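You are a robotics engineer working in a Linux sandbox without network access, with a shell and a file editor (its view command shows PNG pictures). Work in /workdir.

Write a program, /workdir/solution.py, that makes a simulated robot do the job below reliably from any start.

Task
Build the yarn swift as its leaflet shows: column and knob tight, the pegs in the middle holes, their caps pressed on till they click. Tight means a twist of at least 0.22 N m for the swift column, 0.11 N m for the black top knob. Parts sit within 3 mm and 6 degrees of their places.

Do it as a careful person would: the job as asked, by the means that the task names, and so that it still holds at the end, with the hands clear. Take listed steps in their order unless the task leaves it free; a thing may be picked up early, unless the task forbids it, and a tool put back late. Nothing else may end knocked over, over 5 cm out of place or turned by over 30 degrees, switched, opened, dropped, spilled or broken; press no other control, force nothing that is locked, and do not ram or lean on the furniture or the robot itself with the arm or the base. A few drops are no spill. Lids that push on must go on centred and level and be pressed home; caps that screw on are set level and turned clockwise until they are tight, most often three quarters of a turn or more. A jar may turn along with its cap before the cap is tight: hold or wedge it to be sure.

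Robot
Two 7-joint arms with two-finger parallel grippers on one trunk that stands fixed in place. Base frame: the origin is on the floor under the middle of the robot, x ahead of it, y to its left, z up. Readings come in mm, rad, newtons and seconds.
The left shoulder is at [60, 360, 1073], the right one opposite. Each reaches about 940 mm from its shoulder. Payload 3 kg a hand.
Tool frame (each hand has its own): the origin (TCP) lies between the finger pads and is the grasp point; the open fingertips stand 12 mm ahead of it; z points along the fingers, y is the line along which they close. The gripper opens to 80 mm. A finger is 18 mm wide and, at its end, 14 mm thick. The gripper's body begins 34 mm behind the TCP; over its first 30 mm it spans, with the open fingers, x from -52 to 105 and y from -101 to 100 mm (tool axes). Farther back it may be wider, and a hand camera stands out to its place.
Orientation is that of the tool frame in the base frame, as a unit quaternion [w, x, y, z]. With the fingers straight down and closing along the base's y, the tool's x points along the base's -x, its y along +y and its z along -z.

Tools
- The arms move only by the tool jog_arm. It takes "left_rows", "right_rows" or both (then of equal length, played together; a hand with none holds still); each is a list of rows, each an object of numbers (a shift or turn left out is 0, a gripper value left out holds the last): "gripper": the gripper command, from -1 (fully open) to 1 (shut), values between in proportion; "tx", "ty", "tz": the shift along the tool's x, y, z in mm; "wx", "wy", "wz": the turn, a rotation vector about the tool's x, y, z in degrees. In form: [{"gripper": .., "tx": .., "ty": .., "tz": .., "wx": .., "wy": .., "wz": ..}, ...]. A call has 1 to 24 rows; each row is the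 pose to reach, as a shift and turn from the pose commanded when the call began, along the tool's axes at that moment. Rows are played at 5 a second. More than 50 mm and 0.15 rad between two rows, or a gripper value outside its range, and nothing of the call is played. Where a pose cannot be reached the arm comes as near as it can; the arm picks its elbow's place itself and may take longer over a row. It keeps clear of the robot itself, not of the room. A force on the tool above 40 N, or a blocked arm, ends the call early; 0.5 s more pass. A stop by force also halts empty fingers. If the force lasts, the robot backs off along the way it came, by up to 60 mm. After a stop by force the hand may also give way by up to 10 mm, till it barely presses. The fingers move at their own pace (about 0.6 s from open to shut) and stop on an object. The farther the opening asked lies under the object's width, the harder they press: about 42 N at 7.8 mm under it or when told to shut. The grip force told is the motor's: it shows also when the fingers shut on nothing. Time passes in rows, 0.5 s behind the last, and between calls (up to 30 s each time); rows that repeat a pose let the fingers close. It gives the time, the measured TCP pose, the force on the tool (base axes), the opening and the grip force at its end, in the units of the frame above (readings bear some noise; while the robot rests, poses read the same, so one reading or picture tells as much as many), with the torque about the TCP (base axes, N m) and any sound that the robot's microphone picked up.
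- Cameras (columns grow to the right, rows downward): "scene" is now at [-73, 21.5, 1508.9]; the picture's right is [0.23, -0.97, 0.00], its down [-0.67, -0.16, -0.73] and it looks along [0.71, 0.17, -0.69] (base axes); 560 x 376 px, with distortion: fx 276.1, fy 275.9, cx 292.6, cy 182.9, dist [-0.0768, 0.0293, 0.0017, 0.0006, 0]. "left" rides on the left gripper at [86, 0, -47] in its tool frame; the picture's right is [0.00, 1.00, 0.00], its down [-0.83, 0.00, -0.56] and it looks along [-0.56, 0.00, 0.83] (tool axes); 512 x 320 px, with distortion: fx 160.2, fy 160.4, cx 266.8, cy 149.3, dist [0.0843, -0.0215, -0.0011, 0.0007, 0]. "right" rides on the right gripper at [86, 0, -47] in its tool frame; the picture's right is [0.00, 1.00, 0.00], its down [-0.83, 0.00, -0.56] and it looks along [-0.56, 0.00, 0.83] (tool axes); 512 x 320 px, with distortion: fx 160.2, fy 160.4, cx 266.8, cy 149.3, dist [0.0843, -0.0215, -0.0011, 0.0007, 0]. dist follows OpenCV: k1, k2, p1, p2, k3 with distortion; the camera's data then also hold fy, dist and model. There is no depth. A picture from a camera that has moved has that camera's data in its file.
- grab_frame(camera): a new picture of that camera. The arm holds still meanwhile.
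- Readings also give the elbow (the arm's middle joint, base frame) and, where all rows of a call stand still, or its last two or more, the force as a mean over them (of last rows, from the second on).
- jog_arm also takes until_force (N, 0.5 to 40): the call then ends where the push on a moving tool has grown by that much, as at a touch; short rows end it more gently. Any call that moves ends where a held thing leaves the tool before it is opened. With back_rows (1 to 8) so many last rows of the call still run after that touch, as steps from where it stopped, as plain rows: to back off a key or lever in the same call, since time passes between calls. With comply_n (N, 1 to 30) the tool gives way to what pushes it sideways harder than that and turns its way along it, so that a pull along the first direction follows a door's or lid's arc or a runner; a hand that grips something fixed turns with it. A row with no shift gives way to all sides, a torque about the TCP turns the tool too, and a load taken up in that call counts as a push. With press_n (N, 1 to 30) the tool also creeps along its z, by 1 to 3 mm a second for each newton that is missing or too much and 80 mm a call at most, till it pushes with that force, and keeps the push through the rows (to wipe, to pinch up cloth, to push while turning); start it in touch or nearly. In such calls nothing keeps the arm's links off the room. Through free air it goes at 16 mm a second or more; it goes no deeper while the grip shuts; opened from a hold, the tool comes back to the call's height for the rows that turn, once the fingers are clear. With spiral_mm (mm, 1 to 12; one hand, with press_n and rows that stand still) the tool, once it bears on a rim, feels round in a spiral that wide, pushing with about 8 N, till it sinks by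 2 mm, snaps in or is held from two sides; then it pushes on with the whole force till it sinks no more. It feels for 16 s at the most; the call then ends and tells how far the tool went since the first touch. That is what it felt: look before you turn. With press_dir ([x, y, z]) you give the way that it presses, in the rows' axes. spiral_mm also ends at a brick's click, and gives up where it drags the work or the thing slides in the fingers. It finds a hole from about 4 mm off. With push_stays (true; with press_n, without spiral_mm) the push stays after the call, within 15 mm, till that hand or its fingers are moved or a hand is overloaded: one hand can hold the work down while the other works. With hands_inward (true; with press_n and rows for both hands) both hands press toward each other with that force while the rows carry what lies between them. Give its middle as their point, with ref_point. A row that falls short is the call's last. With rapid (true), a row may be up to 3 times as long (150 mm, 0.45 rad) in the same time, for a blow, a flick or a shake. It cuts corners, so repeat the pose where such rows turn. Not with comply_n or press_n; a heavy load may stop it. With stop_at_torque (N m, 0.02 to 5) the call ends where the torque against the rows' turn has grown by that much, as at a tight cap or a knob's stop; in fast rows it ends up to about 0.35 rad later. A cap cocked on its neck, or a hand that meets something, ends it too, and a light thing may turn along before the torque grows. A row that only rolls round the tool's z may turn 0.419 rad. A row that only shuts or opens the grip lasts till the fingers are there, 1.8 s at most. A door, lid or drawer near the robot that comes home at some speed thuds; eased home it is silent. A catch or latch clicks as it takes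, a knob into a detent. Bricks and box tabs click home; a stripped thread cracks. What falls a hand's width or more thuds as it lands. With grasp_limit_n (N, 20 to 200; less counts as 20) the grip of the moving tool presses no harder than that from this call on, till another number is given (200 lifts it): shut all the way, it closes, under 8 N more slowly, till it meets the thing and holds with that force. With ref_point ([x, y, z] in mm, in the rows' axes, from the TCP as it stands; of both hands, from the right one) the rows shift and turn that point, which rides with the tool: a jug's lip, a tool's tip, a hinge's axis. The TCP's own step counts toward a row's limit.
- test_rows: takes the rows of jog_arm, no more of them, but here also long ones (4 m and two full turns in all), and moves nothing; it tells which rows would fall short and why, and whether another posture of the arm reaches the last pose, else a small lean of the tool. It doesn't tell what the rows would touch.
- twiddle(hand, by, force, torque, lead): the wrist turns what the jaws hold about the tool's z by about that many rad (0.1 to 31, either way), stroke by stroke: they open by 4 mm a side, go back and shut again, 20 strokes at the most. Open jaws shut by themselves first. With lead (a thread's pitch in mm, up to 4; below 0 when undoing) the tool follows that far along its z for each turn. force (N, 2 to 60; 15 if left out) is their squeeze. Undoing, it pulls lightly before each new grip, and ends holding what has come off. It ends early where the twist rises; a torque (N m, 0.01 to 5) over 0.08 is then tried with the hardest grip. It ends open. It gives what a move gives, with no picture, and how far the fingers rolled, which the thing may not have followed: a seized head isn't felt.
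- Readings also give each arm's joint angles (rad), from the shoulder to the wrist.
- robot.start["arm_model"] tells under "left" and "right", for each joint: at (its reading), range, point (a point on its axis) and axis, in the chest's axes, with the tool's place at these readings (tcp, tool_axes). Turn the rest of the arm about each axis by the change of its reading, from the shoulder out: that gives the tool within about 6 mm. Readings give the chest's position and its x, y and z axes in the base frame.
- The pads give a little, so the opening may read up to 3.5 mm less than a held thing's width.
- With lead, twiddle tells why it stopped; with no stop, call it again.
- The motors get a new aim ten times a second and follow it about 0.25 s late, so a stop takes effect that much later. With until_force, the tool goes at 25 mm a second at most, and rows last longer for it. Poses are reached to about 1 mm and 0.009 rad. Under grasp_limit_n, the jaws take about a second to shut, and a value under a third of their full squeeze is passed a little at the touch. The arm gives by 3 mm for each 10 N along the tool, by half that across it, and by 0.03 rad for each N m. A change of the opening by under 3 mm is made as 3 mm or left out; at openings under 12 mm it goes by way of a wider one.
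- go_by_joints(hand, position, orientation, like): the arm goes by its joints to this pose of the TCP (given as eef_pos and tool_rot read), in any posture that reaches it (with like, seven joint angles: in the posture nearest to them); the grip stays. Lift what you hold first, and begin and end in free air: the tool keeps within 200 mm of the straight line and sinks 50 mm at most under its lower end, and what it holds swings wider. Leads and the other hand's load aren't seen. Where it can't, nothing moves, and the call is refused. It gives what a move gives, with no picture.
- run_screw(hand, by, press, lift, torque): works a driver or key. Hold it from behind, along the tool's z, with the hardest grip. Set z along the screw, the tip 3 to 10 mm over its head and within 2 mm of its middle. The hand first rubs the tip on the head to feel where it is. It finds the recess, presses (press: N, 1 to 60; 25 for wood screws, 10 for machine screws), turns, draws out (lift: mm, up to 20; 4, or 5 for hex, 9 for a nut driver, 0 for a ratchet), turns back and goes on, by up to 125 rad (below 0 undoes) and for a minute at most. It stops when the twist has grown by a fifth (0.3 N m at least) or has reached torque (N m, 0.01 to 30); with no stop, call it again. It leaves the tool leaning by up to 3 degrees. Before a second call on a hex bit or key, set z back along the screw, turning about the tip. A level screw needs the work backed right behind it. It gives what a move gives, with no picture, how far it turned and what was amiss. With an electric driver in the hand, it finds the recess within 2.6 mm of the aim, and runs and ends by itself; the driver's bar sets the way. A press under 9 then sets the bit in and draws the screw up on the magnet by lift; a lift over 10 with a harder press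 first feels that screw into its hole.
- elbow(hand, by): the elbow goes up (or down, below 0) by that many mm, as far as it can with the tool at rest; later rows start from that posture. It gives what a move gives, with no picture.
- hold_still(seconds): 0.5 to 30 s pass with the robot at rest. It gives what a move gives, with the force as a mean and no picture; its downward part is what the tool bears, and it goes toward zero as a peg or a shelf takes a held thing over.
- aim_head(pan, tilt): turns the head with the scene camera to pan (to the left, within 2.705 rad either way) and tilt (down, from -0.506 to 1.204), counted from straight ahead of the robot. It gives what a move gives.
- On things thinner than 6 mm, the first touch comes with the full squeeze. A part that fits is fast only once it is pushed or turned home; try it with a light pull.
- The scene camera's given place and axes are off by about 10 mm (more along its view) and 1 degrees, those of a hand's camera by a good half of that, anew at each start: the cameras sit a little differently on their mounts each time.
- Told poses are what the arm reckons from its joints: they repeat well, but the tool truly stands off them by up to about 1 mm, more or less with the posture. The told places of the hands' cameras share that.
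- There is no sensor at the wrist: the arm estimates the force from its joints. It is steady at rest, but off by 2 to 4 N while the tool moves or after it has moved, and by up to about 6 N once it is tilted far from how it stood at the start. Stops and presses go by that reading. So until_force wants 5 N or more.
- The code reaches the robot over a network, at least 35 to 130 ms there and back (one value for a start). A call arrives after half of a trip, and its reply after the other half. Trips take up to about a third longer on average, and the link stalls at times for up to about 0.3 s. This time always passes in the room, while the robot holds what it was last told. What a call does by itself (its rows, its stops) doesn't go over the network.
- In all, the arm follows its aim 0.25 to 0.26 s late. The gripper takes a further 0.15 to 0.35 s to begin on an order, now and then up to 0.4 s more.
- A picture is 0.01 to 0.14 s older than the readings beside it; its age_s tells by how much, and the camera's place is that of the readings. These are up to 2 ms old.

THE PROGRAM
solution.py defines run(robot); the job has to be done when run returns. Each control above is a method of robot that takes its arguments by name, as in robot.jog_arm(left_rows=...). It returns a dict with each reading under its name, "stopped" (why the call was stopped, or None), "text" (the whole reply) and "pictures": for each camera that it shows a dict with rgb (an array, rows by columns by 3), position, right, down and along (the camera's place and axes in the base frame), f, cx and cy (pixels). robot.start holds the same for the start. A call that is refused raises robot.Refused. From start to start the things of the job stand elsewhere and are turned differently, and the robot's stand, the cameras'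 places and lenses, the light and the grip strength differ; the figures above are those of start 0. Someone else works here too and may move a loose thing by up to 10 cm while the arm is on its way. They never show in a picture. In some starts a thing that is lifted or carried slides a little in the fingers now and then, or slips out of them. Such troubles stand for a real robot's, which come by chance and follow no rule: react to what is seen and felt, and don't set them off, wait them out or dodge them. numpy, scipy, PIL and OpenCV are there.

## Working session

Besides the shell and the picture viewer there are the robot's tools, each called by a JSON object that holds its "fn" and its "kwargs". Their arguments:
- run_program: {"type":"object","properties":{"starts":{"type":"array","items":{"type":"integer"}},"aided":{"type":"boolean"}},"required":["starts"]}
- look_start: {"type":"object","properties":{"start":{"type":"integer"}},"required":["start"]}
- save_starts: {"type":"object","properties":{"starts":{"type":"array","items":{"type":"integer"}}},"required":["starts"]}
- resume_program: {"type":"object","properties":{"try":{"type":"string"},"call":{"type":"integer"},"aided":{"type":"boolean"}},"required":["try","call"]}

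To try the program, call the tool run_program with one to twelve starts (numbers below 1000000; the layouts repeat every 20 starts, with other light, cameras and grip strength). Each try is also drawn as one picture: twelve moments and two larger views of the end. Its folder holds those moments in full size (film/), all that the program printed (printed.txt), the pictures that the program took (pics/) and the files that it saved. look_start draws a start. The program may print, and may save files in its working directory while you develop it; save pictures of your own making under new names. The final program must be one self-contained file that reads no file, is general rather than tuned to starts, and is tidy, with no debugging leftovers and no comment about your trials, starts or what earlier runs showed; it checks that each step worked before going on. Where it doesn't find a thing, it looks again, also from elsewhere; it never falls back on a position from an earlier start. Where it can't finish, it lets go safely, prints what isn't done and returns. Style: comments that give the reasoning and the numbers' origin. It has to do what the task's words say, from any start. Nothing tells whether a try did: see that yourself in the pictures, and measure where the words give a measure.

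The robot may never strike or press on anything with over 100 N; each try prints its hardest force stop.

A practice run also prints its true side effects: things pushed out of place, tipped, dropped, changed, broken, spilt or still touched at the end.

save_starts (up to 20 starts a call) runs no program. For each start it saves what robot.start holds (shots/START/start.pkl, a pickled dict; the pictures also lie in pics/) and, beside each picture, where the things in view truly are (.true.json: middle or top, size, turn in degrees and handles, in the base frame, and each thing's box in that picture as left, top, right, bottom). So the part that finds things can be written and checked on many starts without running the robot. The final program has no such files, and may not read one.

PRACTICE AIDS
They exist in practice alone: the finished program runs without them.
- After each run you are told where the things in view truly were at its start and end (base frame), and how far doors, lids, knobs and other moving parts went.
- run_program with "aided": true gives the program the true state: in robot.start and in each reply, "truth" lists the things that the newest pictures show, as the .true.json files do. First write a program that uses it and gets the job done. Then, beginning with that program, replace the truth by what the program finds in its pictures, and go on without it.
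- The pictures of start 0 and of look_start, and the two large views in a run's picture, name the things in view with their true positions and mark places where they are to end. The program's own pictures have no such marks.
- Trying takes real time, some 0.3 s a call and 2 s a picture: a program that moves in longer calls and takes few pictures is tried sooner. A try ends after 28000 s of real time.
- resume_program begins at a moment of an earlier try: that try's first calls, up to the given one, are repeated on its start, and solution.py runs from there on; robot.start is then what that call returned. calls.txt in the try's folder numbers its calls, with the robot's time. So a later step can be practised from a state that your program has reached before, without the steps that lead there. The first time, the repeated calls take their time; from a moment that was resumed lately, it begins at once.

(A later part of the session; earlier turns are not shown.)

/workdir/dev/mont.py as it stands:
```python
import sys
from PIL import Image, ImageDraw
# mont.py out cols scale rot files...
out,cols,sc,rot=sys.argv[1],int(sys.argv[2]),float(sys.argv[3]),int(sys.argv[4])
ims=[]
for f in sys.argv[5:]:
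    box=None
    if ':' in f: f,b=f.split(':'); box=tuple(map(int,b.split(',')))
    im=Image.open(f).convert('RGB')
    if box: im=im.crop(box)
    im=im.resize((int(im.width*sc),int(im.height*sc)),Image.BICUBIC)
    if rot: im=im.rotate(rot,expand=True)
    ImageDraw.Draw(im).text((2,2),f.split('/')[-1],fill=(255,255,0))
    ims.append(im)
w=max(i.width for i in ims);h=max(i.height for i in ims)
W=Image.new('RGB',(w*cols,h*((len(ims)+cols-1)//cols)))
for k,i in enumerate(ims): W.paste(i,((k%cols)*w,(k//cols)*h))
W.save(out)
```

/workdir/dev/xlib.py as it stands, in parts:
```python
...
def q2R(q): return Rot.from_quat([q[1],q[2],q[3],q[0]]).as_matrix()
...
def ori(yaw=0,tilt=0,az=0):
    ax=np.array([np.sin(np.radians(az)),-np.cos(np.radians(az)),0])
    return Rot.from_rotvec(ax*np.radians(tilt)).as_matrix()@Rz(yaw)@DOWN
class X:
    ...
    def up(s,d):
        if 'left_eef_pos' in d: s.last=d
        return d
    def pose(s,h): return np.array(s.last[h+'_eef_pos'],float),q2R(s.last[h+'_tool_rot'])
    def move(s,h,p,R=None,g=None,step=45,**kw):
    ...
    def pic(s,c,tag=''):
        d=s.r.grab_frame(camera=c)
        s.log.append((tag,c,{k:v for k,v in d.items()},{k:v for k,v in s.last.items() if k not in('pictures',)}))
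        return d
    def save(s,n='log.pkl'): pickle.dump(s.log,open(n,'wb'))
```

View /workdir/view/a.png

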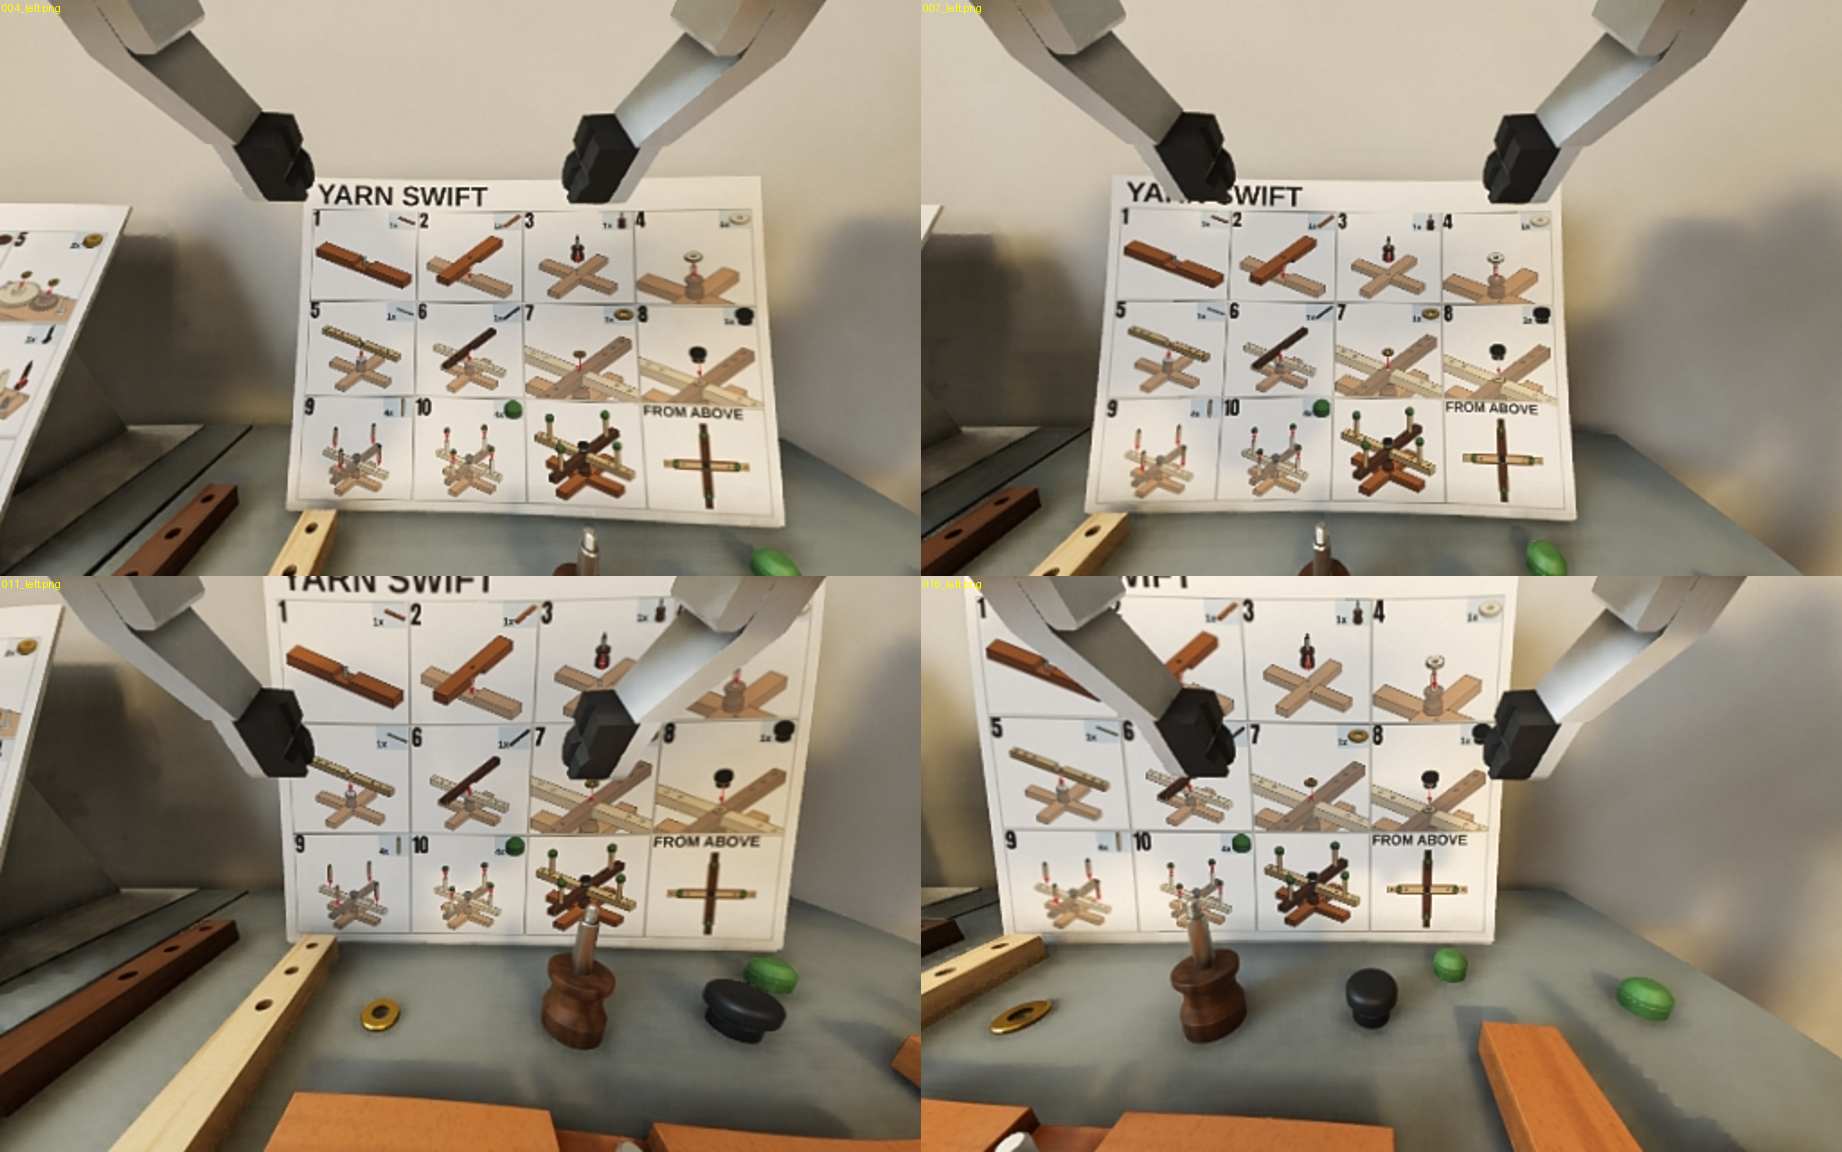

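View /workdir/view/b.png

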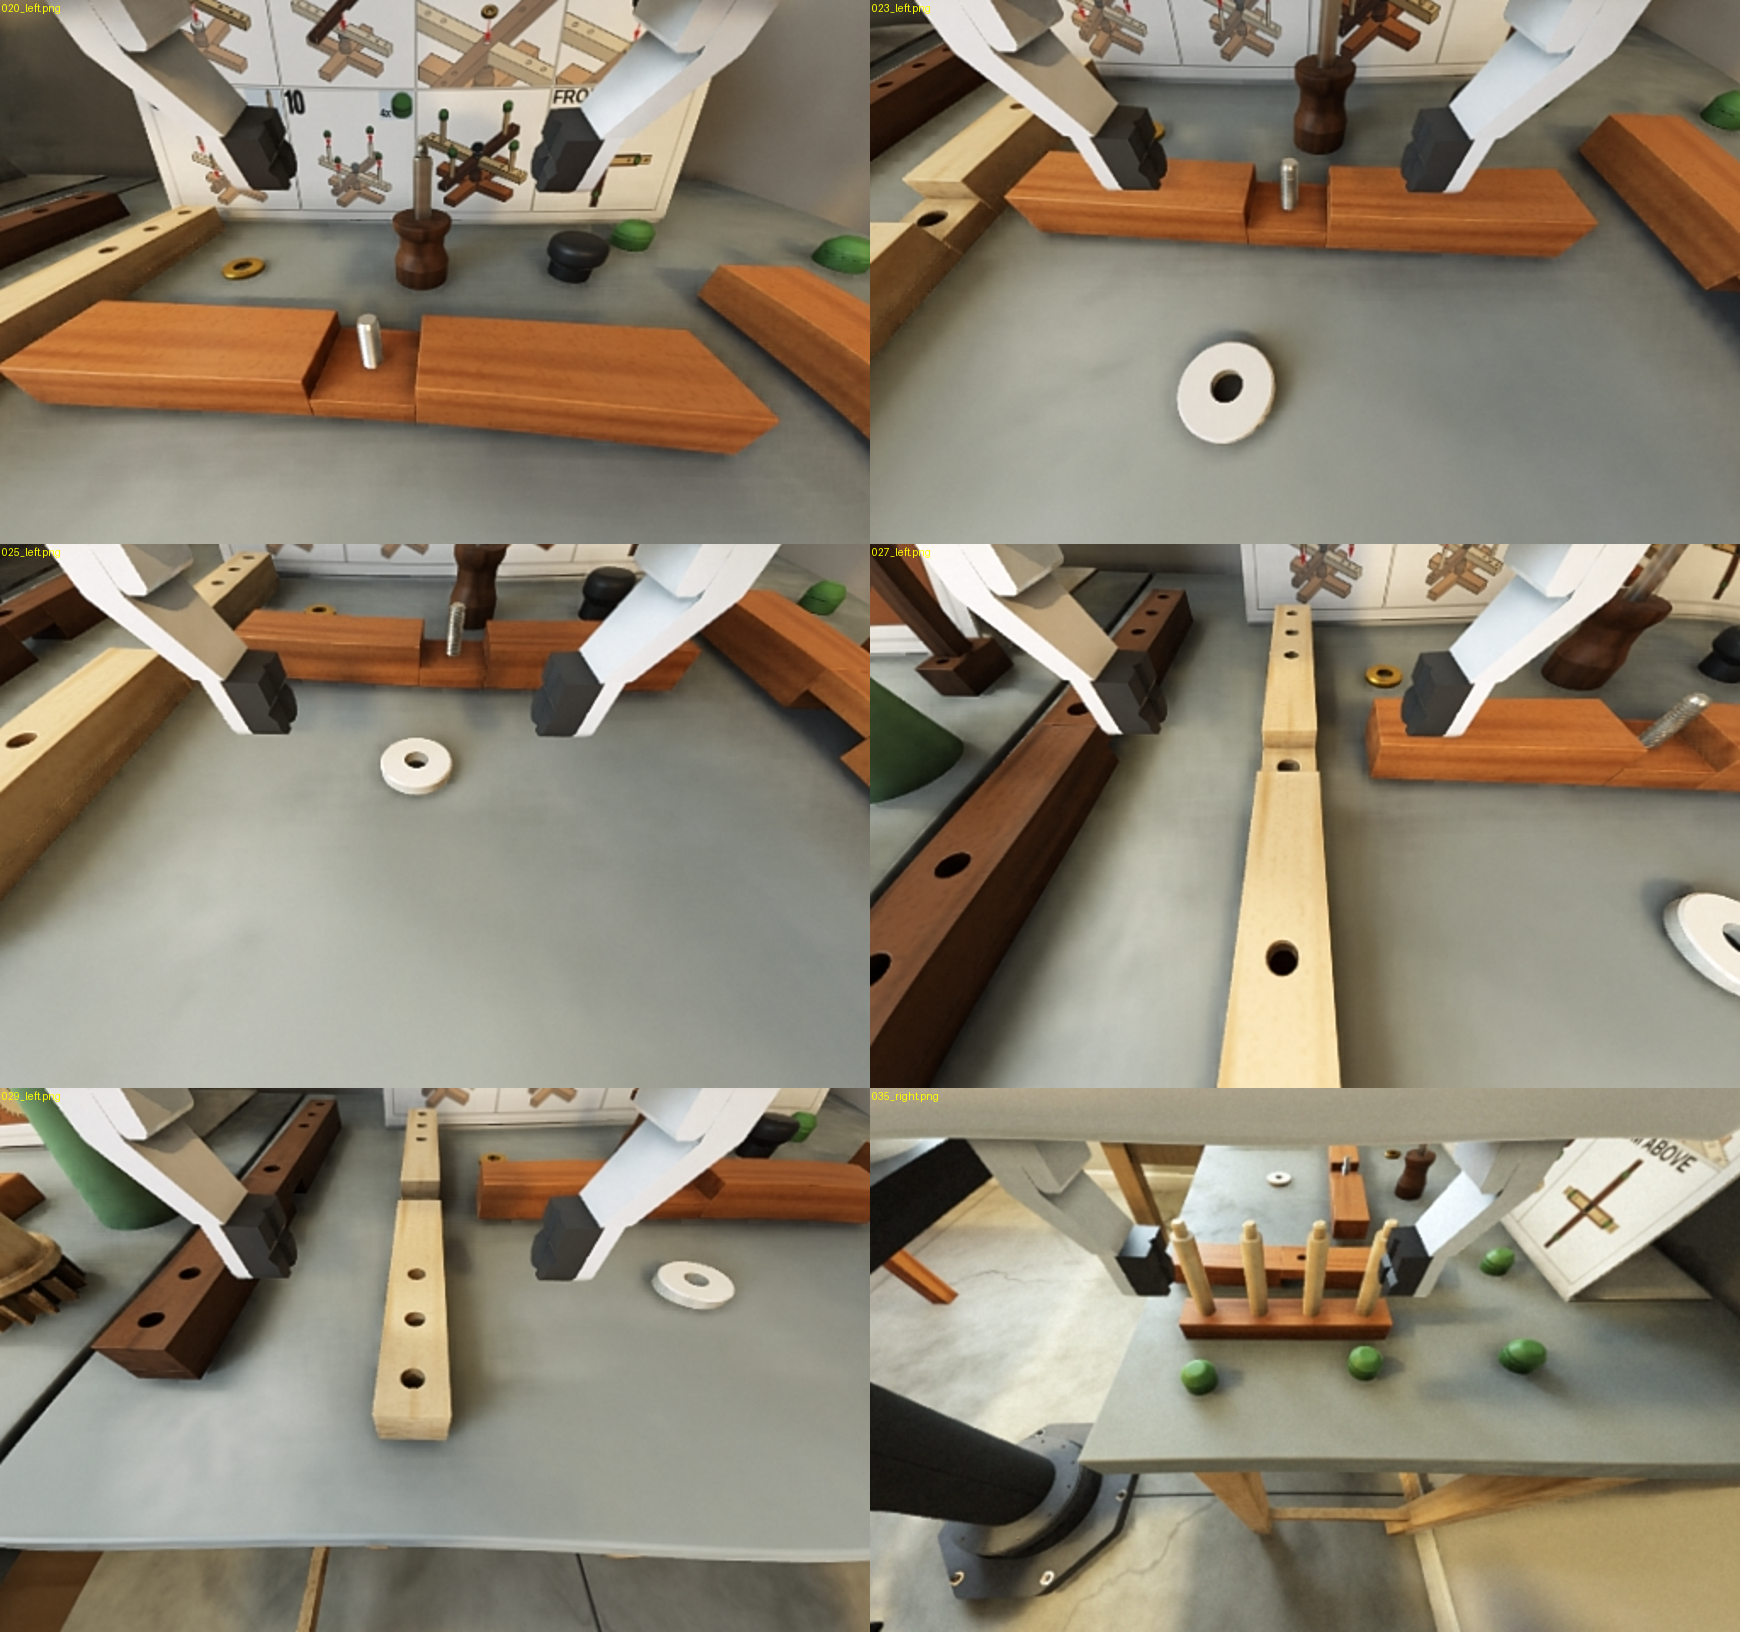

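```bash
cd /workdir; cat > solution.py <<'E'
import sys,os,time
sys.path.insert(0,'/workdir/dev')
from xlib import *
def run(robot):
    x=X(robot)
    def look(h,c,yaw,tilt,z,tag,back=0):
        R=ori(yaw,tilt,yaw)
        f=np.array([np.cos(np.radians(yaw)),np.sin(np.radians(yaw)),0])
        p=np.array([c[0],c[1],z])-back*f
        d=x.move(h,p,R); 
        x.up(robot.hold_still(seconds=0.5))
        x.pic(h,tag); print(tag,yaw,d['stopped'],x.pose(h)[0],p)
    for yaw in (0,-60,-120,60,120):
        look('left',(640,330),yaw,0,860,'cal',-40)
    for yaw in (120,60,0,-60,-120):
        look('left',(640,330),yaw,0,940,'cal',-40)
    look('left',(640,330),0,25,900,'cal',0)
    look('left',(640,330),0,-20,900,'cal',-60)
    x.move('left',[640,330,900],ori(0))
    look('left',(786,314),0,0,850,'col',40)
    look('left',(786,314),0,15,810,'col',75)
    x.move('left',[700,314,880],ori(0))
    look('left',(758,235),0,0,860,'knob',20)
    look('left',(758,235),0,0,800,'knob',40)
    x.move('left',[700,235,880],ori(0))
    look('left',(751,173),0,0,810,'ring',-30)
    look('left',(523,150),0,0,810,'washer',-70)
    look('left',(523,150),0,0,780,'washer',0)
    look('left',(517,228),0,0,790,'cap',20)
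    look('left',(517,228),0,0,810,'cap',-70)
    look('left',(621,244),0,0,820,'stud',-80)
    look('left',(621,244),68,0,820,'stud',-60)
    look('left',(665,400),0,0,820,'pale',-86)
    look('left',(665,400),-90,0,820,'pale',-86)
    look('left',(665,400),-90,0,800,'pale',0)
    look('left',(648,452),-90,0,800,'dark',0)
    x.move('left',[640,330,1000],ori(0))
    look('right',(600,-7),0,0,950,'peg',0)
    look('right',(600,-7),90,0,900,'peg',-40)
    look('right',(600,-7),90,0,860,'peg',20)
    look('right',(600,-7),90,25,820,'peg',60)
    look('right',(600,-7),90,0,900,'peg',20)
    look('right',(651,46),90,0,880,'cross',-40)
    x.save()
E
```

```text
(no output)
```

{"fn": "run_program", "kwargs": {"starts": [6]}}

```text
start 6: the program ran to its end; ended at 106 s after 103 calls; force stops 0; side effects: none; picture: runs/004_start6/film.png
truly, at the start (base frame, mm): studded swift foot middle [621.0, 244.0, 762.0], turned -112.0 degrees; cross foot middle [651.0, 46.0, 756.0], turned 2.0 degrees; white bearing ring middle [751.0, 173.0, 748.0], turned 9.0 degrees; brass washer middle [523.0, 150.0, 747.0], turned -179.0 degrees; pale swift arm middle [665.0, 400.0, 755.0], turned 0.0 degrees; dark swift arm middle [648.0, 452.0, 755.0], turned -4.0 degrees; skein peg middle [532.0, -7.0, 791.0], turned -90.0 degrees; skein peg middle [574.0, -7.0, 791.0], turned -90.0 degrees; skein peg middle [616.0, -7.0, 791.0], turned -90.0 degrees; skein peg middle [658.0, -7.0, 791.0], turned -90.0 degrees; swift column middle [786.0, 314.0, 785.0], turned -133.0 degrees; black top knob middle [758.0, 235.0, 757.0], turned -28.0 degrees; green peg cap middle [517.0, 228.0, 754.0], turned -42.0 degrees; green peg cap middle [516.0, -65.0, 754.0],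 turned -82.0 degrees; green peg cap middle [769.0, -74.0, 754.0], turned 59.0 degrees; green peg cap middle [818.0, -96.0, 754.0], turned -134.0 degrees
truly, at the end (base frame, mm): studded swift foot middle [621.0, 244.0, 762.0], turned -112.0 degrees; cross foot middle [651.0, 46.0, 756.0], turned 2.0 degrees; white bearing ring middle [751.0, 173.0, 748.0], turned 9.0 degrees; brass washer middle [523.0, 150.0, 747.0], turned -179.0 degrees; pale swift arm middle [665.0, 400.0, 755.0], turned 0.0 degrees; dark swift arm middle [648.0, 452.0, 755.0], turned -4.0 degrees; skein peg middle [532.0, -7.0, 791.0], turned -90.0 degrees; skein peg middle [574.0, -7.0, 791.0], turned -90.0 degrees; skein peg middle [616.0, -7.0, 791.0], turned -90.0 degrees; skein peg middle [658.0, -7.0, 791.0], turned -90.0 degrees; swift column middle [786.0, 314.0, 785.0], turned -133.0 degrees; black top knob middle [758.0, 235.0, 757.0], turned -28.0 degrees; green peg cap middle [517.0, 228.0, 754.0], turned -42.0 degrees; green peg cap middle [516.0, -65.0, 754.0], turned -82.0 degrees; green peg cap middle [769.0, -74.0, 754.0], turned 59.0 degrees; green peg cap middle [818.0, -96.0, 754.0], turned -134.0 degrees
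cal 0 None [679.9 330.1 860. ] [680. 330. 860.]
cal -60 None [660.1 295.2 860.5] [660.         295.35898385 860.        ]
cal -120 None [619.9 295.7 859.9] [620.         295.35898385 860.        ]
cal 60 None [649.7 347.  859.1] [660.         364.64101615 860.        ]
cal 120 None [619.9 364.4 860.7] [620.         364.64101615 860.        ]
cal 120 None [620.8 365.  939.9] [620.         364.64101615 940.        ]
cal 60 None [628.9 364.  939.6] [660.         364.64101615 940.        ]
cal 0 None [628.2 362.9 939.6] [680. 330. 940.]
cal -60 None [627.8 362.1 939.8] [660.         295.35898385 940.        ]
cal -120 None [620.  295.  939.9] [620.         295.35898385 940.        ]
cal 0 None [639.6 330.2 899.9] [640. 330. 900.]
cal 0 None [700.1 330.2 900.1] [700. 330. 900.]
col 0 None [745.3 314.  850.1] [746. 314. 850.]
col 0 None [711.4 314.1 810. ] [711. 314. 810.]
knob 0 None [737.1 234.  859.6] [738. 235. 860.]
knob 0 None [718.4 235.6 800.1] [718. 235. 800.]
ring 0 None [781.6 174.3 809.9] [781. 173. 810.]
washer 0 None [592.8 151.2 809.3] [593. 150. 810.]
washer 0 None [522.9 148.2 780.1] [523. 150. 780.]
cap 0 None [496.8 227.5 789.4] [497. 228. 790.]
cap 0 None [585.8 229.  810.4] [587. 228. 810.]
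stud 0 None [701.2 243.5 820.2] [701. 244. 820.]
stud 68 None [644.2 298.7 819.8] [643.4763956  299.63103127 820.        ]
pale 0 None [750.9 400.8 820. ] [751. 400. 820.]
pale -90 None [665.2 313.3 819.8] [665. 314. 820.]
pale -90 None [665.  400.  799.4] [665. 400. 800.]
dark -90 None [647.9 451.8 800.1] [648. 452. 800.]
peg 0 None [600.1  -6.6 949.6] [600.  -7. 950.]
peg 90 None [599.9  32.4 899.8] [600.  33. 900.]
peg 90 None [600.  -26.8 860. ] [600. -27. 860.]
peg 90 None [601.  -67.2 819.8] [600. -67. 820.]
peg 90 None [599.3 -26.7 900.5] [600. -27. 900.]
cross 90 None [651.   85.8 879.2] [651.  86. 880.]
```

```bash
cd /workdir; cat > dev/logv.py <<'E'
import pickle,sys,numpy as np
from xlib import *
L=pickle.load(open(sys.argv[1],'rb'))
for i,(tag,c,d,last) in enumerate(L):
    p=d['pictures'][c]; R=q2R(last[c+'_tool_rot']); t=np.array(last[c+'_eef_pos'])
    Rc=np.array([p['right'],p['down'],p['along']]).T
    print(i,tag,c,t,'yaw %.1f'%np.degrees(np.arctan2(-R[1,0],-R[0,0])),(R.T@(p['position']-t)).round(1),np.degrees(Rot.from_matrix(R.T@Rc).as_euler('zxy')).round(2),last[c+'_joint angles'])
E
cd dev; python3 logv.py ../runs/004_start6/log.pkl; ls ../runs/004_start6/pics/*.png | sed 's/.*\///' | tr '\n' ' '
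```

```text
0 cal left [679.9 330.1 860. ] yaw -0.0 [ 85.5  -1.4 -48. ] [ 9.001e+01  3.000e-02 -3.414e+01] [0.03, 0.501, 0.019, 1.95, -0.014, 0.691, 0.059]
1 cal left [660.1 295.2 860.5] yaw -59.9 [ 84.6  -0.7 -47.4] [ 9.003e+01  5.000e-02 -3.420e+01] [-0.106, 0.471, 0.218, 2.018, -0.161, 0.667, -0.831]
2 cal left [619.9 295.7 859.9] yaw -120.1 [ 84.7   0.8 -47.5] [ 9.000e+01  5.000e-02 -3.426e+01] [-0.305, 0.407, 0.415, 2.164, -0.284, 0.621, -1.784]
3 cal left [649.7 347.  859.1] yaw 106.6 [ 87.2   0.3 -47.5] [ 9.01e+01 -2.00e-02 -3.42e+01] [-1.18, 1.518, 1.529, 1.962, -1.538, 1.51, -3.644]
4 cal left [619.9 364.4 860.7] yaw 119.7 [ 87.1   0.6 -47.8] [ 9.010e+01  1.000e-02 -3.414e+01] [-1.281, 1.44, 1.501, 2.073, -1.492, 1.447, -3.41]
5 cal left [620.8 365.  939.9] yaw 120.2 [ 87.1   0.6 -47.6] [ 90.01  -0.1  -34.22] [-1.292, 1.377, 1.644, 2.053, -1.363, 1.546, -3.419]
6 cal left [628.9 364.  939.6] yaw 106.7 [ 87.3   0.1 -47.7] [ 9.002e+01 -5.000e-02 -3.413e+01] [-1.213, 1.721, 1.806, 2.014, -1.606, 1.848, -3.641]
7 cal left [628.2 362.9 939.6] yaw 106.7 [ 87.3   0.1 -47.5] [ 9.003e+01 -5.000e-02 -3.412e+01] [-1.213, 1.721, 1.806, 2.018, -1.604, 1.848, -3.637]
8 cal left [627.8 362.1 939.8] yaw 106.3 [ 86.9   0.4 -47.5] [ 9.011e+01 -2.000e-02 -3.411e+01] [-1.213, 1.719, 1.805, 2.019, -1.602, 1.847, -3.644]
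9 cal left [620.  295.  939.9] yaw -119.9 [ 84.5   0.7 -47.7] [ 90.04   0.1  -34.22] [-1.166, 1.267, 1.595, 2.049, -1.297, 1.456, -1.222]
10 cal left [639.6 330.2 899.9] yaw 0.1 [ 85.5  -1.3 -47.3] [ 89.91   0.12 -34.18] [-1.346, 1.253, 1.454, 2.255, -1.773, 1.019, 1.025]
11 cal left [700.1 330.2 900.1] yaw -0.0 [ 85.4  -1.1 -47.3] [ 9.006e+01  2.000e-02 -3.423e+01] [-0.78, 1.293, 1.384, 1.398, -1.075, 1.735, 0.574]
12 col left [745.3 314.  850.1] yaw -0.0 [ 85.5  -1.6 -47.7] [ 9.007e+01  3.000e-02 -3.421e+01] [-0.843, 1.36, 1.347, 1.555, -1.347, 1.353, 0.665]
13 col left [711.4 314.1 810. ] yaw -0.4 [ 85.5  -1.  -47.5] [ 9.007e+01  5.000e-02 -3.419e+01] [-1.019, 1.354, 1.269, 1.871, -1.655, 1.051, 0.88]
14 knob left [737.1 234.  859.6] yaw 0.1 [ 85.5  -1.4 -47.5] [ 9.004e+01 -1.000e-02 -3.413e+01] [-0.721, 1.342, 1.351, 1.55, -1.333, 1.36, 0.78]
15 knob left [718.4 235.6 800.1] yaw -0.3 [ 85.6  -1.6 -47.5] [ 89.98  -0.   -34.13] [-0.745, 1.395, 1.279, 1.616, -1.4, 1.276, 0.813]
16 ring left [781.6 174.3 809.9] yaw 0.2 [ 85.9  -1.4 -47.4] [ 90.02   0.1  -34.24] [-0.442, 1.454, 1.279, 1.21, -1.351, 1.344, 0.73]
17 washer left [592.8 151.2 809.3] yaw -0.2 [ 85.4  -1.6 -47.5] [ 8.998e+01  2.000e-02 -3.418e+01] [-0.812, 1.311, 1.312, 2.018, -1.44, 1.232, 1.147]
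18 washer left [522.9 148.2 780.1] yaw -0.2 [ 85.6  -1.4 -47.4] [ 8.998e+01  1.000e-02 -3.418e+01] [-0.881, 1.304, 1.269, 2.217, -1.532, 1.175, 1.285]
19 cap left [496.8 227.5 789.4] yaw 0.2 [ 85.7  -1.4 -47.4] [ 8.999e+01  8.000e-02 -3.416e+01] [-1.14, 1.241, 1.29, 2.389, -1.536, 1.143, 1.199]
20 cap left [585.8 229.  810.4] yaw 0.3 [ 85.5  -1.1 -47.2] [ 90.08   0.15 -34.16] [-1.011, 1.276, 1.316, 2.124, -1.438, 1.206, 1.054]
21 stud left [701.2 243.5 820.2] yaw -0.2 [ 85.7  -1.4 -47.8] [ 9.004e+01  6.000e-02 -3.411e+01] [-0.813, 1.344, 1.3, 1.709, -1.368, 1.272, 0.831]
22 stud left [644.2 298.7 819.8] yaw 67.7 [ 87.2  -0.6 -47.6] [ 9.003e+01  5.000e-02 -3.414e+01] [-1.03, 1.223, 1.276, 1.974, -1.353, 1.173, 2.03]
23 pale left [750.9 400.8 820. ] yaw 0.1 [ 85.7  -1.4 -47.3] [ 9.006e+01  6.000e-02 -3.420e+01] [-0.93, 1.377, 1.286, 1.515, -1.349, 1.309, 0.529]
24 pale left [665.2 313.3 819.8] yaw -89.8 [ 84.4   0.2 -47.5] [ 90.08   0.12 -34.24] [-1.042, 1.358, 1.344, 1.895, -1.443, 1.29, -0.757]
25 pale left [665.  400.  799.4] yaw -90.1 [ 84.5  -0.1 -47.4] [ 9.001e+01  6.000e-02 -3.430e+01] [-1.173, 1.384, 1.314, 1.881, -1.464, 1.274, -0.906]
26 dark left [647.9 451.8 800.1] yaw -90.1 [ 84.3   0.2 -47.6] [ 9.001e+01  4.000e-02 -3.429e+01] [-1.288, 1.368, 1.312, 1.925, -1.461, 1.264, -0.979]
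27 peg right [600.1  -6.6 949.6] yaw 0.2 [ 84.6   0.  -45.5] [ 90.03   0.15 -34.21] [0.454, 0.422, 0.138, 1.815, -0.072, 0.908, 0.621]
28 peg right [599.9  32.4 899.8] yaw 89.7 [ 84.7  -0.1 -45.8] [ 9.012e+01 -4.000e-02 -3.415e+01] [0.295, 0.593, 0.382, 1.726, -0.278, 0.881, -0.768]
29 peg right [600.  -26.8 860. ] yaw 89.8 [ 84.9  -0.2 -45.4] [ 9.016e+01  2.000e-02 -3.425e+01] [0.211, 0.571, 0.363, 1.881, -0.284, 0.74, -0.834]
30 peg right [601.  -67.2 819.8] yaw 90.3 [ 84.7  -0.2 -45.8] [ 9.004e+01  1.000e-02 -3.422e+01] [-0.241, 0.695, 0.681, 2.089, 0.012, 0.347, -1.3]
31 peg right [599.3 -26.7 900.5] yaw 89.9 [ 84.8  -0.3 -45.7] [ 9.011e+01 -4.000e-02 -3.419e+01] [0.18, 0.497, 0.403, 1.888, -0.26, 0.801, -0.85]
32 cross right [651.   85.8 879.2] yaw 89.8 [ 84.9  -0.1 -45.4] [ 9.005e+01 -2.000e-02 -3.415e+01] [0.389, 0.855, 0.361, 1.326, -0.319, 1.021, -0.764]
000_left.png 000_right.png 000_scene.png 003_left.png 007_left.png 010_left.png 014_left.png 017_left.png 021_left.png 024_left.png 027_left.png 031_left.png 035_left.png 039_left.png 042_left.png 047_left.png 050_left.png 055_left.png 058_left.png 063_left.png 066_left.png 070_left.png 073_left.png 077_left.png 080_left.png 084_left.png 087_left.png 091_left.png 094_left.png 098_left.png 103_right.png 106_right.png 110_right.png 113_right.png 117_right.png 120_right.png 
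```

```bash
cd /workdir
cat > dev/v0.py <<'E'
import numpy as np, cv2, pickle
from scipy.spatial.transform import Rotation as Rot
from xlib import q2R
def rv(w): return Rot.from_rotvec(w).as_matrix()
def rz(a): c,s=np.cos(a),np.sin(a); return np.array([[c,-s,0],[s,c,0],[0,0,1.]])
a=np.radians(34.2)
MR=np.array([[0,1,0],[-np.cos(a),0,-np.sin(a)],[-np.sin(a),0,np.cos(a)]]).T
MP=np.array([85.9,0,-47.5])
class View:
    def __init__(s,pic,R,p,op=80):
        s.pic=pic; s.img=pic['rgb'].astype(np.float32); s.Rt=R; s.pt=p; s.op=op
        s.set(np.zeros(6))
    def set(s,m,d=np.zeros(3)):
        s.R=s.Rt@MR@rv(m[3:]); s.c=s.pt+s.Rt@(MP+m[:3])+d
    def proj(s,P):
        q=(P-s.c)@s.R; z=np.maximum(q[...,2],1e-3); x=q[...,0]/z; y=q[...,1]/z
        k1,k2,p1,p2,k3=s.pic['dist']; r2=x*x+y*y; ok=(q[...,2]>10)&(r2<2.9); r2=np.minimum(r2,4)
        f=1+r2*(k1+r2*(k2+r2*k3))
        u=(x*f+2*p1*x*y+p2*(r2+2*x*x))*s.pic['f']+s.pic['cx']; v=(y*f+p1*(r2+2*y*y)+2*p2*x*y)*s.pic['fy']+s.pic['cy']
        h,w=s.img.shape[:2]
        return np.stack([u,v],-1),ok&(u>2)&(v>2)&(u<w-3)&(v<h-3)
    def samp(s,uv): return cv2.remap(s.img,uv[...,0].astype(np.float32),uv[...,1].astype(np.float32),cv2.INTER_CUBIC,borderMode=cv2.BORDER_REPLICATE)
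    def plane(s,o,ex,ey,rx,ry,res):
        X,Y=np.meshgrid(np.arange(rx[0],rx[1],res),np.arange(ry[0],ry[1],res))
        uv,ok=s.proj(np.array(o)+X[...,None]*np.array(ex)+Y[...,None]*np.array(ey))
        return np.clip(s.samp(uv)*ok[...,None],0,255).astype(np.uint8)
def load(f):
    V=[]
    for tag,c,d,last in pickle.load(open(f,'rb')):
        if c=='scene': V.append(None); continue
        v=View(d['pictures'][c],q2R(last[c+'_tool_rot']),np.array(last[c+'_eef_pos']),last[c+'_opening']); v.tag=tag; v.hand=c; v.truth=d.get('truth'); V.append(v)
    return V
def bar_edges(L,W,H,gap):
    P=[];T=[];N1=[];N2=[]
    def add(a,b,n1,n2):
        a=np.array(a,float);b=np.array(b,float);n=max(2,int(np.linalg.norm(b-a)/5))
        for f in (np.arange(n)+.5)/n: P.append(a+f*(b-a));T.append((b-a)/np.linalg.norm(b-a));N1.append(n1);N2.append(n2)
    for s in(1,-1):
        for t in(1,-1):
            add((s*gap,t*W/2,H),(s*L/2,t*W/2,H),(0,t,0),(0,0,1))
            add((s*gap,t*W/2,0),(s*L/2,t*W/2,0),(0,t,0),(0,0,-1))
            add((s*L/2,t*W/2,0),(s*L/2,t*W/2,H),(0,t,0),(s,0,0))
        add((s*L/2,-W/2,H),(s*L/2,W/2,H),(s,0,0),(0,0,1))
        add((s*L/2,-W/2,0),(s*L/2,W/2,0),(s,0,0),(0,0,-1))
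    return [np.array(x,float) for x in(P,T,N1,N2)]
def finger_hidden(v,P):
    o=(v.c-v.pt)@v.Rt; Q=(P-v.pt)@v.Rt; d=Q-o; hid=np.zeros(len(P),bool); h=v.op/2
    for lo,hi in (((-12,h-4,-14),(12,h+18,15)),((-13,h,-40),(13,h+30,-10)),((-12,-h-18,-14),(12,-h+4,15)),((-13,-h-30,-40),(13,-h,-10)),((-35,-105,-100),(35,105,-31))):
        with np.errstate(all='ignore'):
            t0=(np.array(lo)-o)/d;t1=(np.array(hi)-o)/d
        a=np.minimum(t0,t1).max(1);b=np.maximum(t0,t1).min(1); hid|=(a<b)&(a<1)&(b>0)
    return hid
def measure(v,P,T,L):
    uv,ok=v.proj(P); t=v.proj(P+T*.5)[0]-uv; t/=np.linalg.norm(t,axis=1)[:,None]+1e-9; n=t[:,::-1]*[1,-1]
    s=np.arange(-L-1,L+1.01,.25)
    pr=sum(v.samp(uv[:,None]+s[None,:,None]*n[:,None]+k*t[:,None]) for k in(-1,0,1))/3
    g=np.linalg.norm(pr[:,4:]-pr[:,:-4],axis=2); s=s[2:-2]
    w=g*np.exp(-.5*(s/(L*.8))**2); w[:,0]=w[:,-1]=0; pk=(g>=np.roll(g,1,1))&(g>=np.roll(g,-1,1)); k=np.clip((w*pk).argmax(1),1,len(s)-2); i=np.arange(len(P))
    a,b,c=g[i,k-1],g[i,k],g[i,k+1]; off=s[k]+.25*np.clip(.5*(a-c)/(a-2*b+c-1e-6),-1,1)
    return uv+off[:,None]*n,n,ok&(b>12)&(k>1)
E
cat > dev/cal0.py <<'E'
from v0 import *
from scipy.optimize import least_squares
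V=load('../runs/004_start6/log.pkl')
import sys
def calib(V,parts,usecam=False):
    if usecam:
        for v in V: v.pt=v.pic['position']-v.Rt@MP
    E=[bar_edges(*p[0]) for p in parts]
    x=np.r_[np.zeros(8),np.concatenate([[p[1],p[2],np.radians(p[3])] for p in parts]),np.zeros(3*len(V))]; x0=x.copy(); nb=8+3*len(parts)
    def world(x,k,P): q=x[8+3*k:11+3*k]; return P@rz(q[2]).T+[q[0],q[1],745+x[6]]
    for L in (8,5,3,2,2):
        obs=[]
        for j,v in enumerate(V):
            v.set(x[:6],x[nb+3*j:nb+3*j+3])
            for k,(P,T,N1,N2) in enumerate(E):
                R=rz(x[10+3*k]); Pw=world(x,k,P); d=v.c-Pw
                f1=((N1@R.T)*d).sum(1)>0; f2=((N2@R.T)*d).sum(1)>0
                m=(f1!=f2)&~finger_hidden(v,Pw)&v.proj(Pw)[1]
                if m.sum()<3: continue
                q,n,ok=measure(v,Pw[m],T[m]@R.T,L)
                sg=np.sign(((v.proj(Pw[m]+(N1+N2)[m]@R.T*.3)[0]-v.proj(Pw[m])[0])*n).sum(1))
                obs.append((j,k,P[m][ok],q[ok],(n*sg[:,None])[ok]))
        def res(x,raw=False):
            r=[]
            for j,k,P,q,n in obs:
                v=V[j]; v.set(x[:6],x[nb+3*j:nb+3*j+3]); r.append(((v.proj(world(x,k,P))[0]-q)*n).sum(1)+x[7])
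            r=np.concatenate(r)
            if raw: return r
            c=L/5
            return np.r_[np.sign(r)*c*np.sqrt(np.log1p((r/c)**2)),x[nb:]*(3 if L>2 else .7)]
        x=least_squares(res,x,x_scale=np.r_[1,1,1,.01,.01,.01,1,1,np.tile([1,1,.01],len(parts)),np.ones(3*len(V))],max_nfev=8).x
        r=res(x,True); print(L,len(r),np.median(abs(r)).round(3),x[:3].round(2),np.degrees(x[3:6]).round(2),x[6:8].round(2))
    print((x-x0)[8:nb].reshape(-1,3)*[1,1,57.3]); D=x[nb:].reshape(-1,3); print(D.std(0)); 
    for j,v in enumerate(V): v.set(x[:6],D[j])
    return x,D
if __name__=='__main__':
    parts=[((240,36,22,19),621,244,-112),((320,26,20,14),665,400,0),((320,26,20,14),648,452,-4),((240,36,22,19),651,46,2)]
    np.set_printoptions(precision=2,suppress=True)
    x,D=calib(V[:27],parts)
    for v,d in zip(V,D): print(v.tag,v.pt,d)
    xr,Dr=calib(V[27:],[parts[0],parts[3]])
    pickle.dump((V,x,xr),open('cal6.pkl','wb'))
E
cd dev; time python3 cal0.py
```

```text
8 5618 0.661 [ 4.31  2.97 -5.13] [ 0.21 -0.19  0.17] [ 1.13 -0.95]
5 5517 0.383 [ 4.51  2.18 -6.84] [0.34 0.14 0.04] [ 1.13 -0.64]
3 5290 0.225 [ 4.51  1.67 -7.3 ] [ 0.37  0.29 -0.03] [ 0.91 -0.31]
2 5106 0.164 [ 4.67  1.55 -7.04] [ 0.35  0.33 -0.1 ] [ 0.42 -0.17]
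2 5125 0.164 [ 4.69  1.52 -7.05] [ 0.35  0.33 -0.11] [ 0.41 -0.16]
[[-0.09  0.55  0.36]
 [-0.29  0.55  0.3 ]
 [-0.78  0.6   0.43]
 [ 0.88 -2.55  0.  ]]
[0.67 0.34 0.37]
cal [679.9 330.1 860. ] [ 0.23  0.21 -0.1 ]
cal [660.1 295.2 860.5] [ 0.06 -0.24  0.03]
cal [619.9 295.7 859.9] [ 0.35 -0.27 -0.21]
cal [649.7 347.  859.1] [ 0.01  0.48 -0.16]
cal [619.9 364.4 860.7] [0.35 0.17 0.06]
cal [620.8 365.  939.9] [-0.03  0.14  0.12]
cal [628.9 364.  939.6] [ 0.11 -0.05  0.03]
cal [628.2 362.9 939.6] [-0.04 -0.08 -0.06]
cal [627.8 362.1 939.8] [-0.13 -0.03 -0.22]
cal [620.  295.  939.9] [ 0.36 -0.32  0.99]
cal [639.6 330.2 899.9] [0.57 0.05 0.48]
cal [700.1 330.2 900.1] [0.43 0.01 0.11]
col [745.3 314.  850.1] [0.53 0.48 0.05]
col [711.4 314.1 810. ] [-0.65 -0.35  0.88]
knob [737.1 234.  859.6] [0.22 0.26 0.24]
knob [718.4 235.6 800.1] [ 0.74  0.54 -0.39]
ring [781.6 174.3 809.9] [ 0.57 -0.07  0.07]
washer [592.8 151.2 809.3] [ 0.05 -1.01  0.39]
washer [522.9 148.2 780.1] [-2.05 -0.2  -0.34]
cap [496.8 227.5 789.4] [-1.86 -0.26 -0.49]
cap [585.8 229.  810.4] [-0.97 -0.47 -0.28]
stud [701.2 243.5 820.2] [0.62 0.38 0.08]
stud [644.2 298.7 819.8] [ 0.41  0.06 -0.15]
pale [750.9 400.8 820. ] [ 0.23  0.53 -0.48]
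pale [665.2 313.3 819.8] [ 0.35  0.12 -0.61]
pale [665.  400.  799.4] [-0.21  0.07 -0.19]
dark [647.9 451.8 800.1] [-0.25 -0.14  0.14]
8 1016 1.126 [ 2.42  2.01 -4.91] [ 0.91 -0.18  0.55] [-3.06 -2.08]
5 998 0.882 [ 1.62  1.8  -8.2 ] [1.08 0.15 0.25] [-2.04 -1.97]
3 821 0.758 [ 4.54  0.85 -7.24] [0.44 0.19 0.35] [-2.72 -1.55]
2 687 0.306 [  4.12  -0.33 -12.03] [0.39 0.3  0.07] [ 0.95 -0.71]
2 679 0.321 [  5.07   0.22 -11.98] [0.07 0.15 0.02] [ 1.04 -0.42]
[[ 3.93 12.21  0.39]
 [ 0.37  1.17  0.01]]
[0.23 0.23 0.35]
real	1m21.016s
user	1m28.373s
sys	0m3.591s
```

```bash
cd /workdir/dev; cat > meas.py <<'E'
from v0 import *
V,x,xr=pickle.load(open('cal6.pkl','rb'))
def grid(im,rx,ry,res,step=5,flip=True,lab=''):
    im=im.copy(); o=im.copy()
    for X in range(int(np.ceil(rx[0]/step))*step,int(rx[1]),step):
        u=int(round((X-rx[0])/res)); cv2.line(o,(u,0),(u,im.shape[0]),(0,255,255) if X%(2*step)==0 else (0,120,255),1)
    for Y in range(int(np.ceil(ry[0]/step))*step,int(ry[1]),step):
        u=int(round((Y-ry[0])/res)); cv2.line(o,(0,u),(im.shape[1],u),(0,255,255) if Y%(2*step)==0 else (0,120,255),1)
    im=cv2.addWeighted(im,.75,o,.25,0); im=np.ascontiguousarray(im[::-1])
    for Y in range(int(np.ceil(ry[0]/step/2))*step*2,int(ry[1]),step*2): cv2.putText(im,str(Y),(0,im.shape[0]-int((Y-ry[0])/res)),0,.4,(255,255,0))
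    for X in range(int(np.ceil(rx[0]/step/2))*step*2,int(rx[1]),step*2): cv2.putText(im,str(X),(int((X-rx[0])/res),12),0,.4,(255,255,0))
    return im
def side(v,c,rx,ry,res=.125,g=1):
    d=np.r_[np.array(c)-v.c[:2],0]; d/=np.linalg.norm(d); ex=np.cross(d,[0,0,1])
    print('elev',np.degrees(np.arctan2(v.c[2]-745-np.mean(ry),np.linalg.norm(np.array(c)-v.c[:2]))))
    im=v.plane([c[0],c[1],745.4],ex,[0,0,1],rx,ry,res); im=(255*(im/255)**g).astype(np.uint8)
    return grid(im,rx,ry,res)
def top(v,c,z,rx,ry,res=.125,yaw=0):
    R=rz(np.radians(yaw)); return grid(v.plane([c[0],c[1],745.4+z],R[:,0],R[:,1],rx,ry,res),rx,ry,res)
def hcat(L):
    h=max(i.shape[0] for i in L); return np.hstack([np.pad(i,((h-i.shape[0],0),(0,4),(0,0))) for i in L])
def vcat(L):
    h=max(i.shape[1] for i in L); return np.vstack([np.pad(i,((0,4),(0,h-i.shape[1]),(0,0))) for i in L])
def save(n,im): cv2.imwrite('/workdir/view/'+n+'.png',im[...,::-1])
if __name__=='__main__':
    A=hcat([side(V[13],(786,314.5),(-25,25),(-15,90),g=.6),side(V[30],(574,-7),(-20,20),(-5,95)),vcat([side(V[15],(758,235.5),(-25,25),(-10,40),g=.5),side(V[19],(517,228.5),(-25,25),(-15,35))]),vcat([top(V[16],(751,173.5),6,(-22,22),(-22,22)),top(V[17],(523,150.5),4,(-22,22),(-22,22))])])
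    B=hcat([top(V[23],(664.7,400.55),10,(-22,22),(-22,22)),top(V[24],(664.7,400.55),20,(-22,22),(-22,22)),top(V[22],(620.9,244.55),22,(-25,25),(-22,22),yaw=-111.6),top(V[32],(651.4,47),22,(-22,22),(-22,22))])
    C=top(V[24],(664.7,400.55),20,(-165,-60),(-15,15),.125,.3); C=hcat([C,top(V[24],(664.7,400.55),20,(70,165),(-15,15),.125,.3)])
    save('a',vcat([A,B,C]))
E
python3 meas.py
```

```text
elev 18.214209032513004
elev 14.692908150689954
elev 36.05580561068302
elev 38.222910967787506
```

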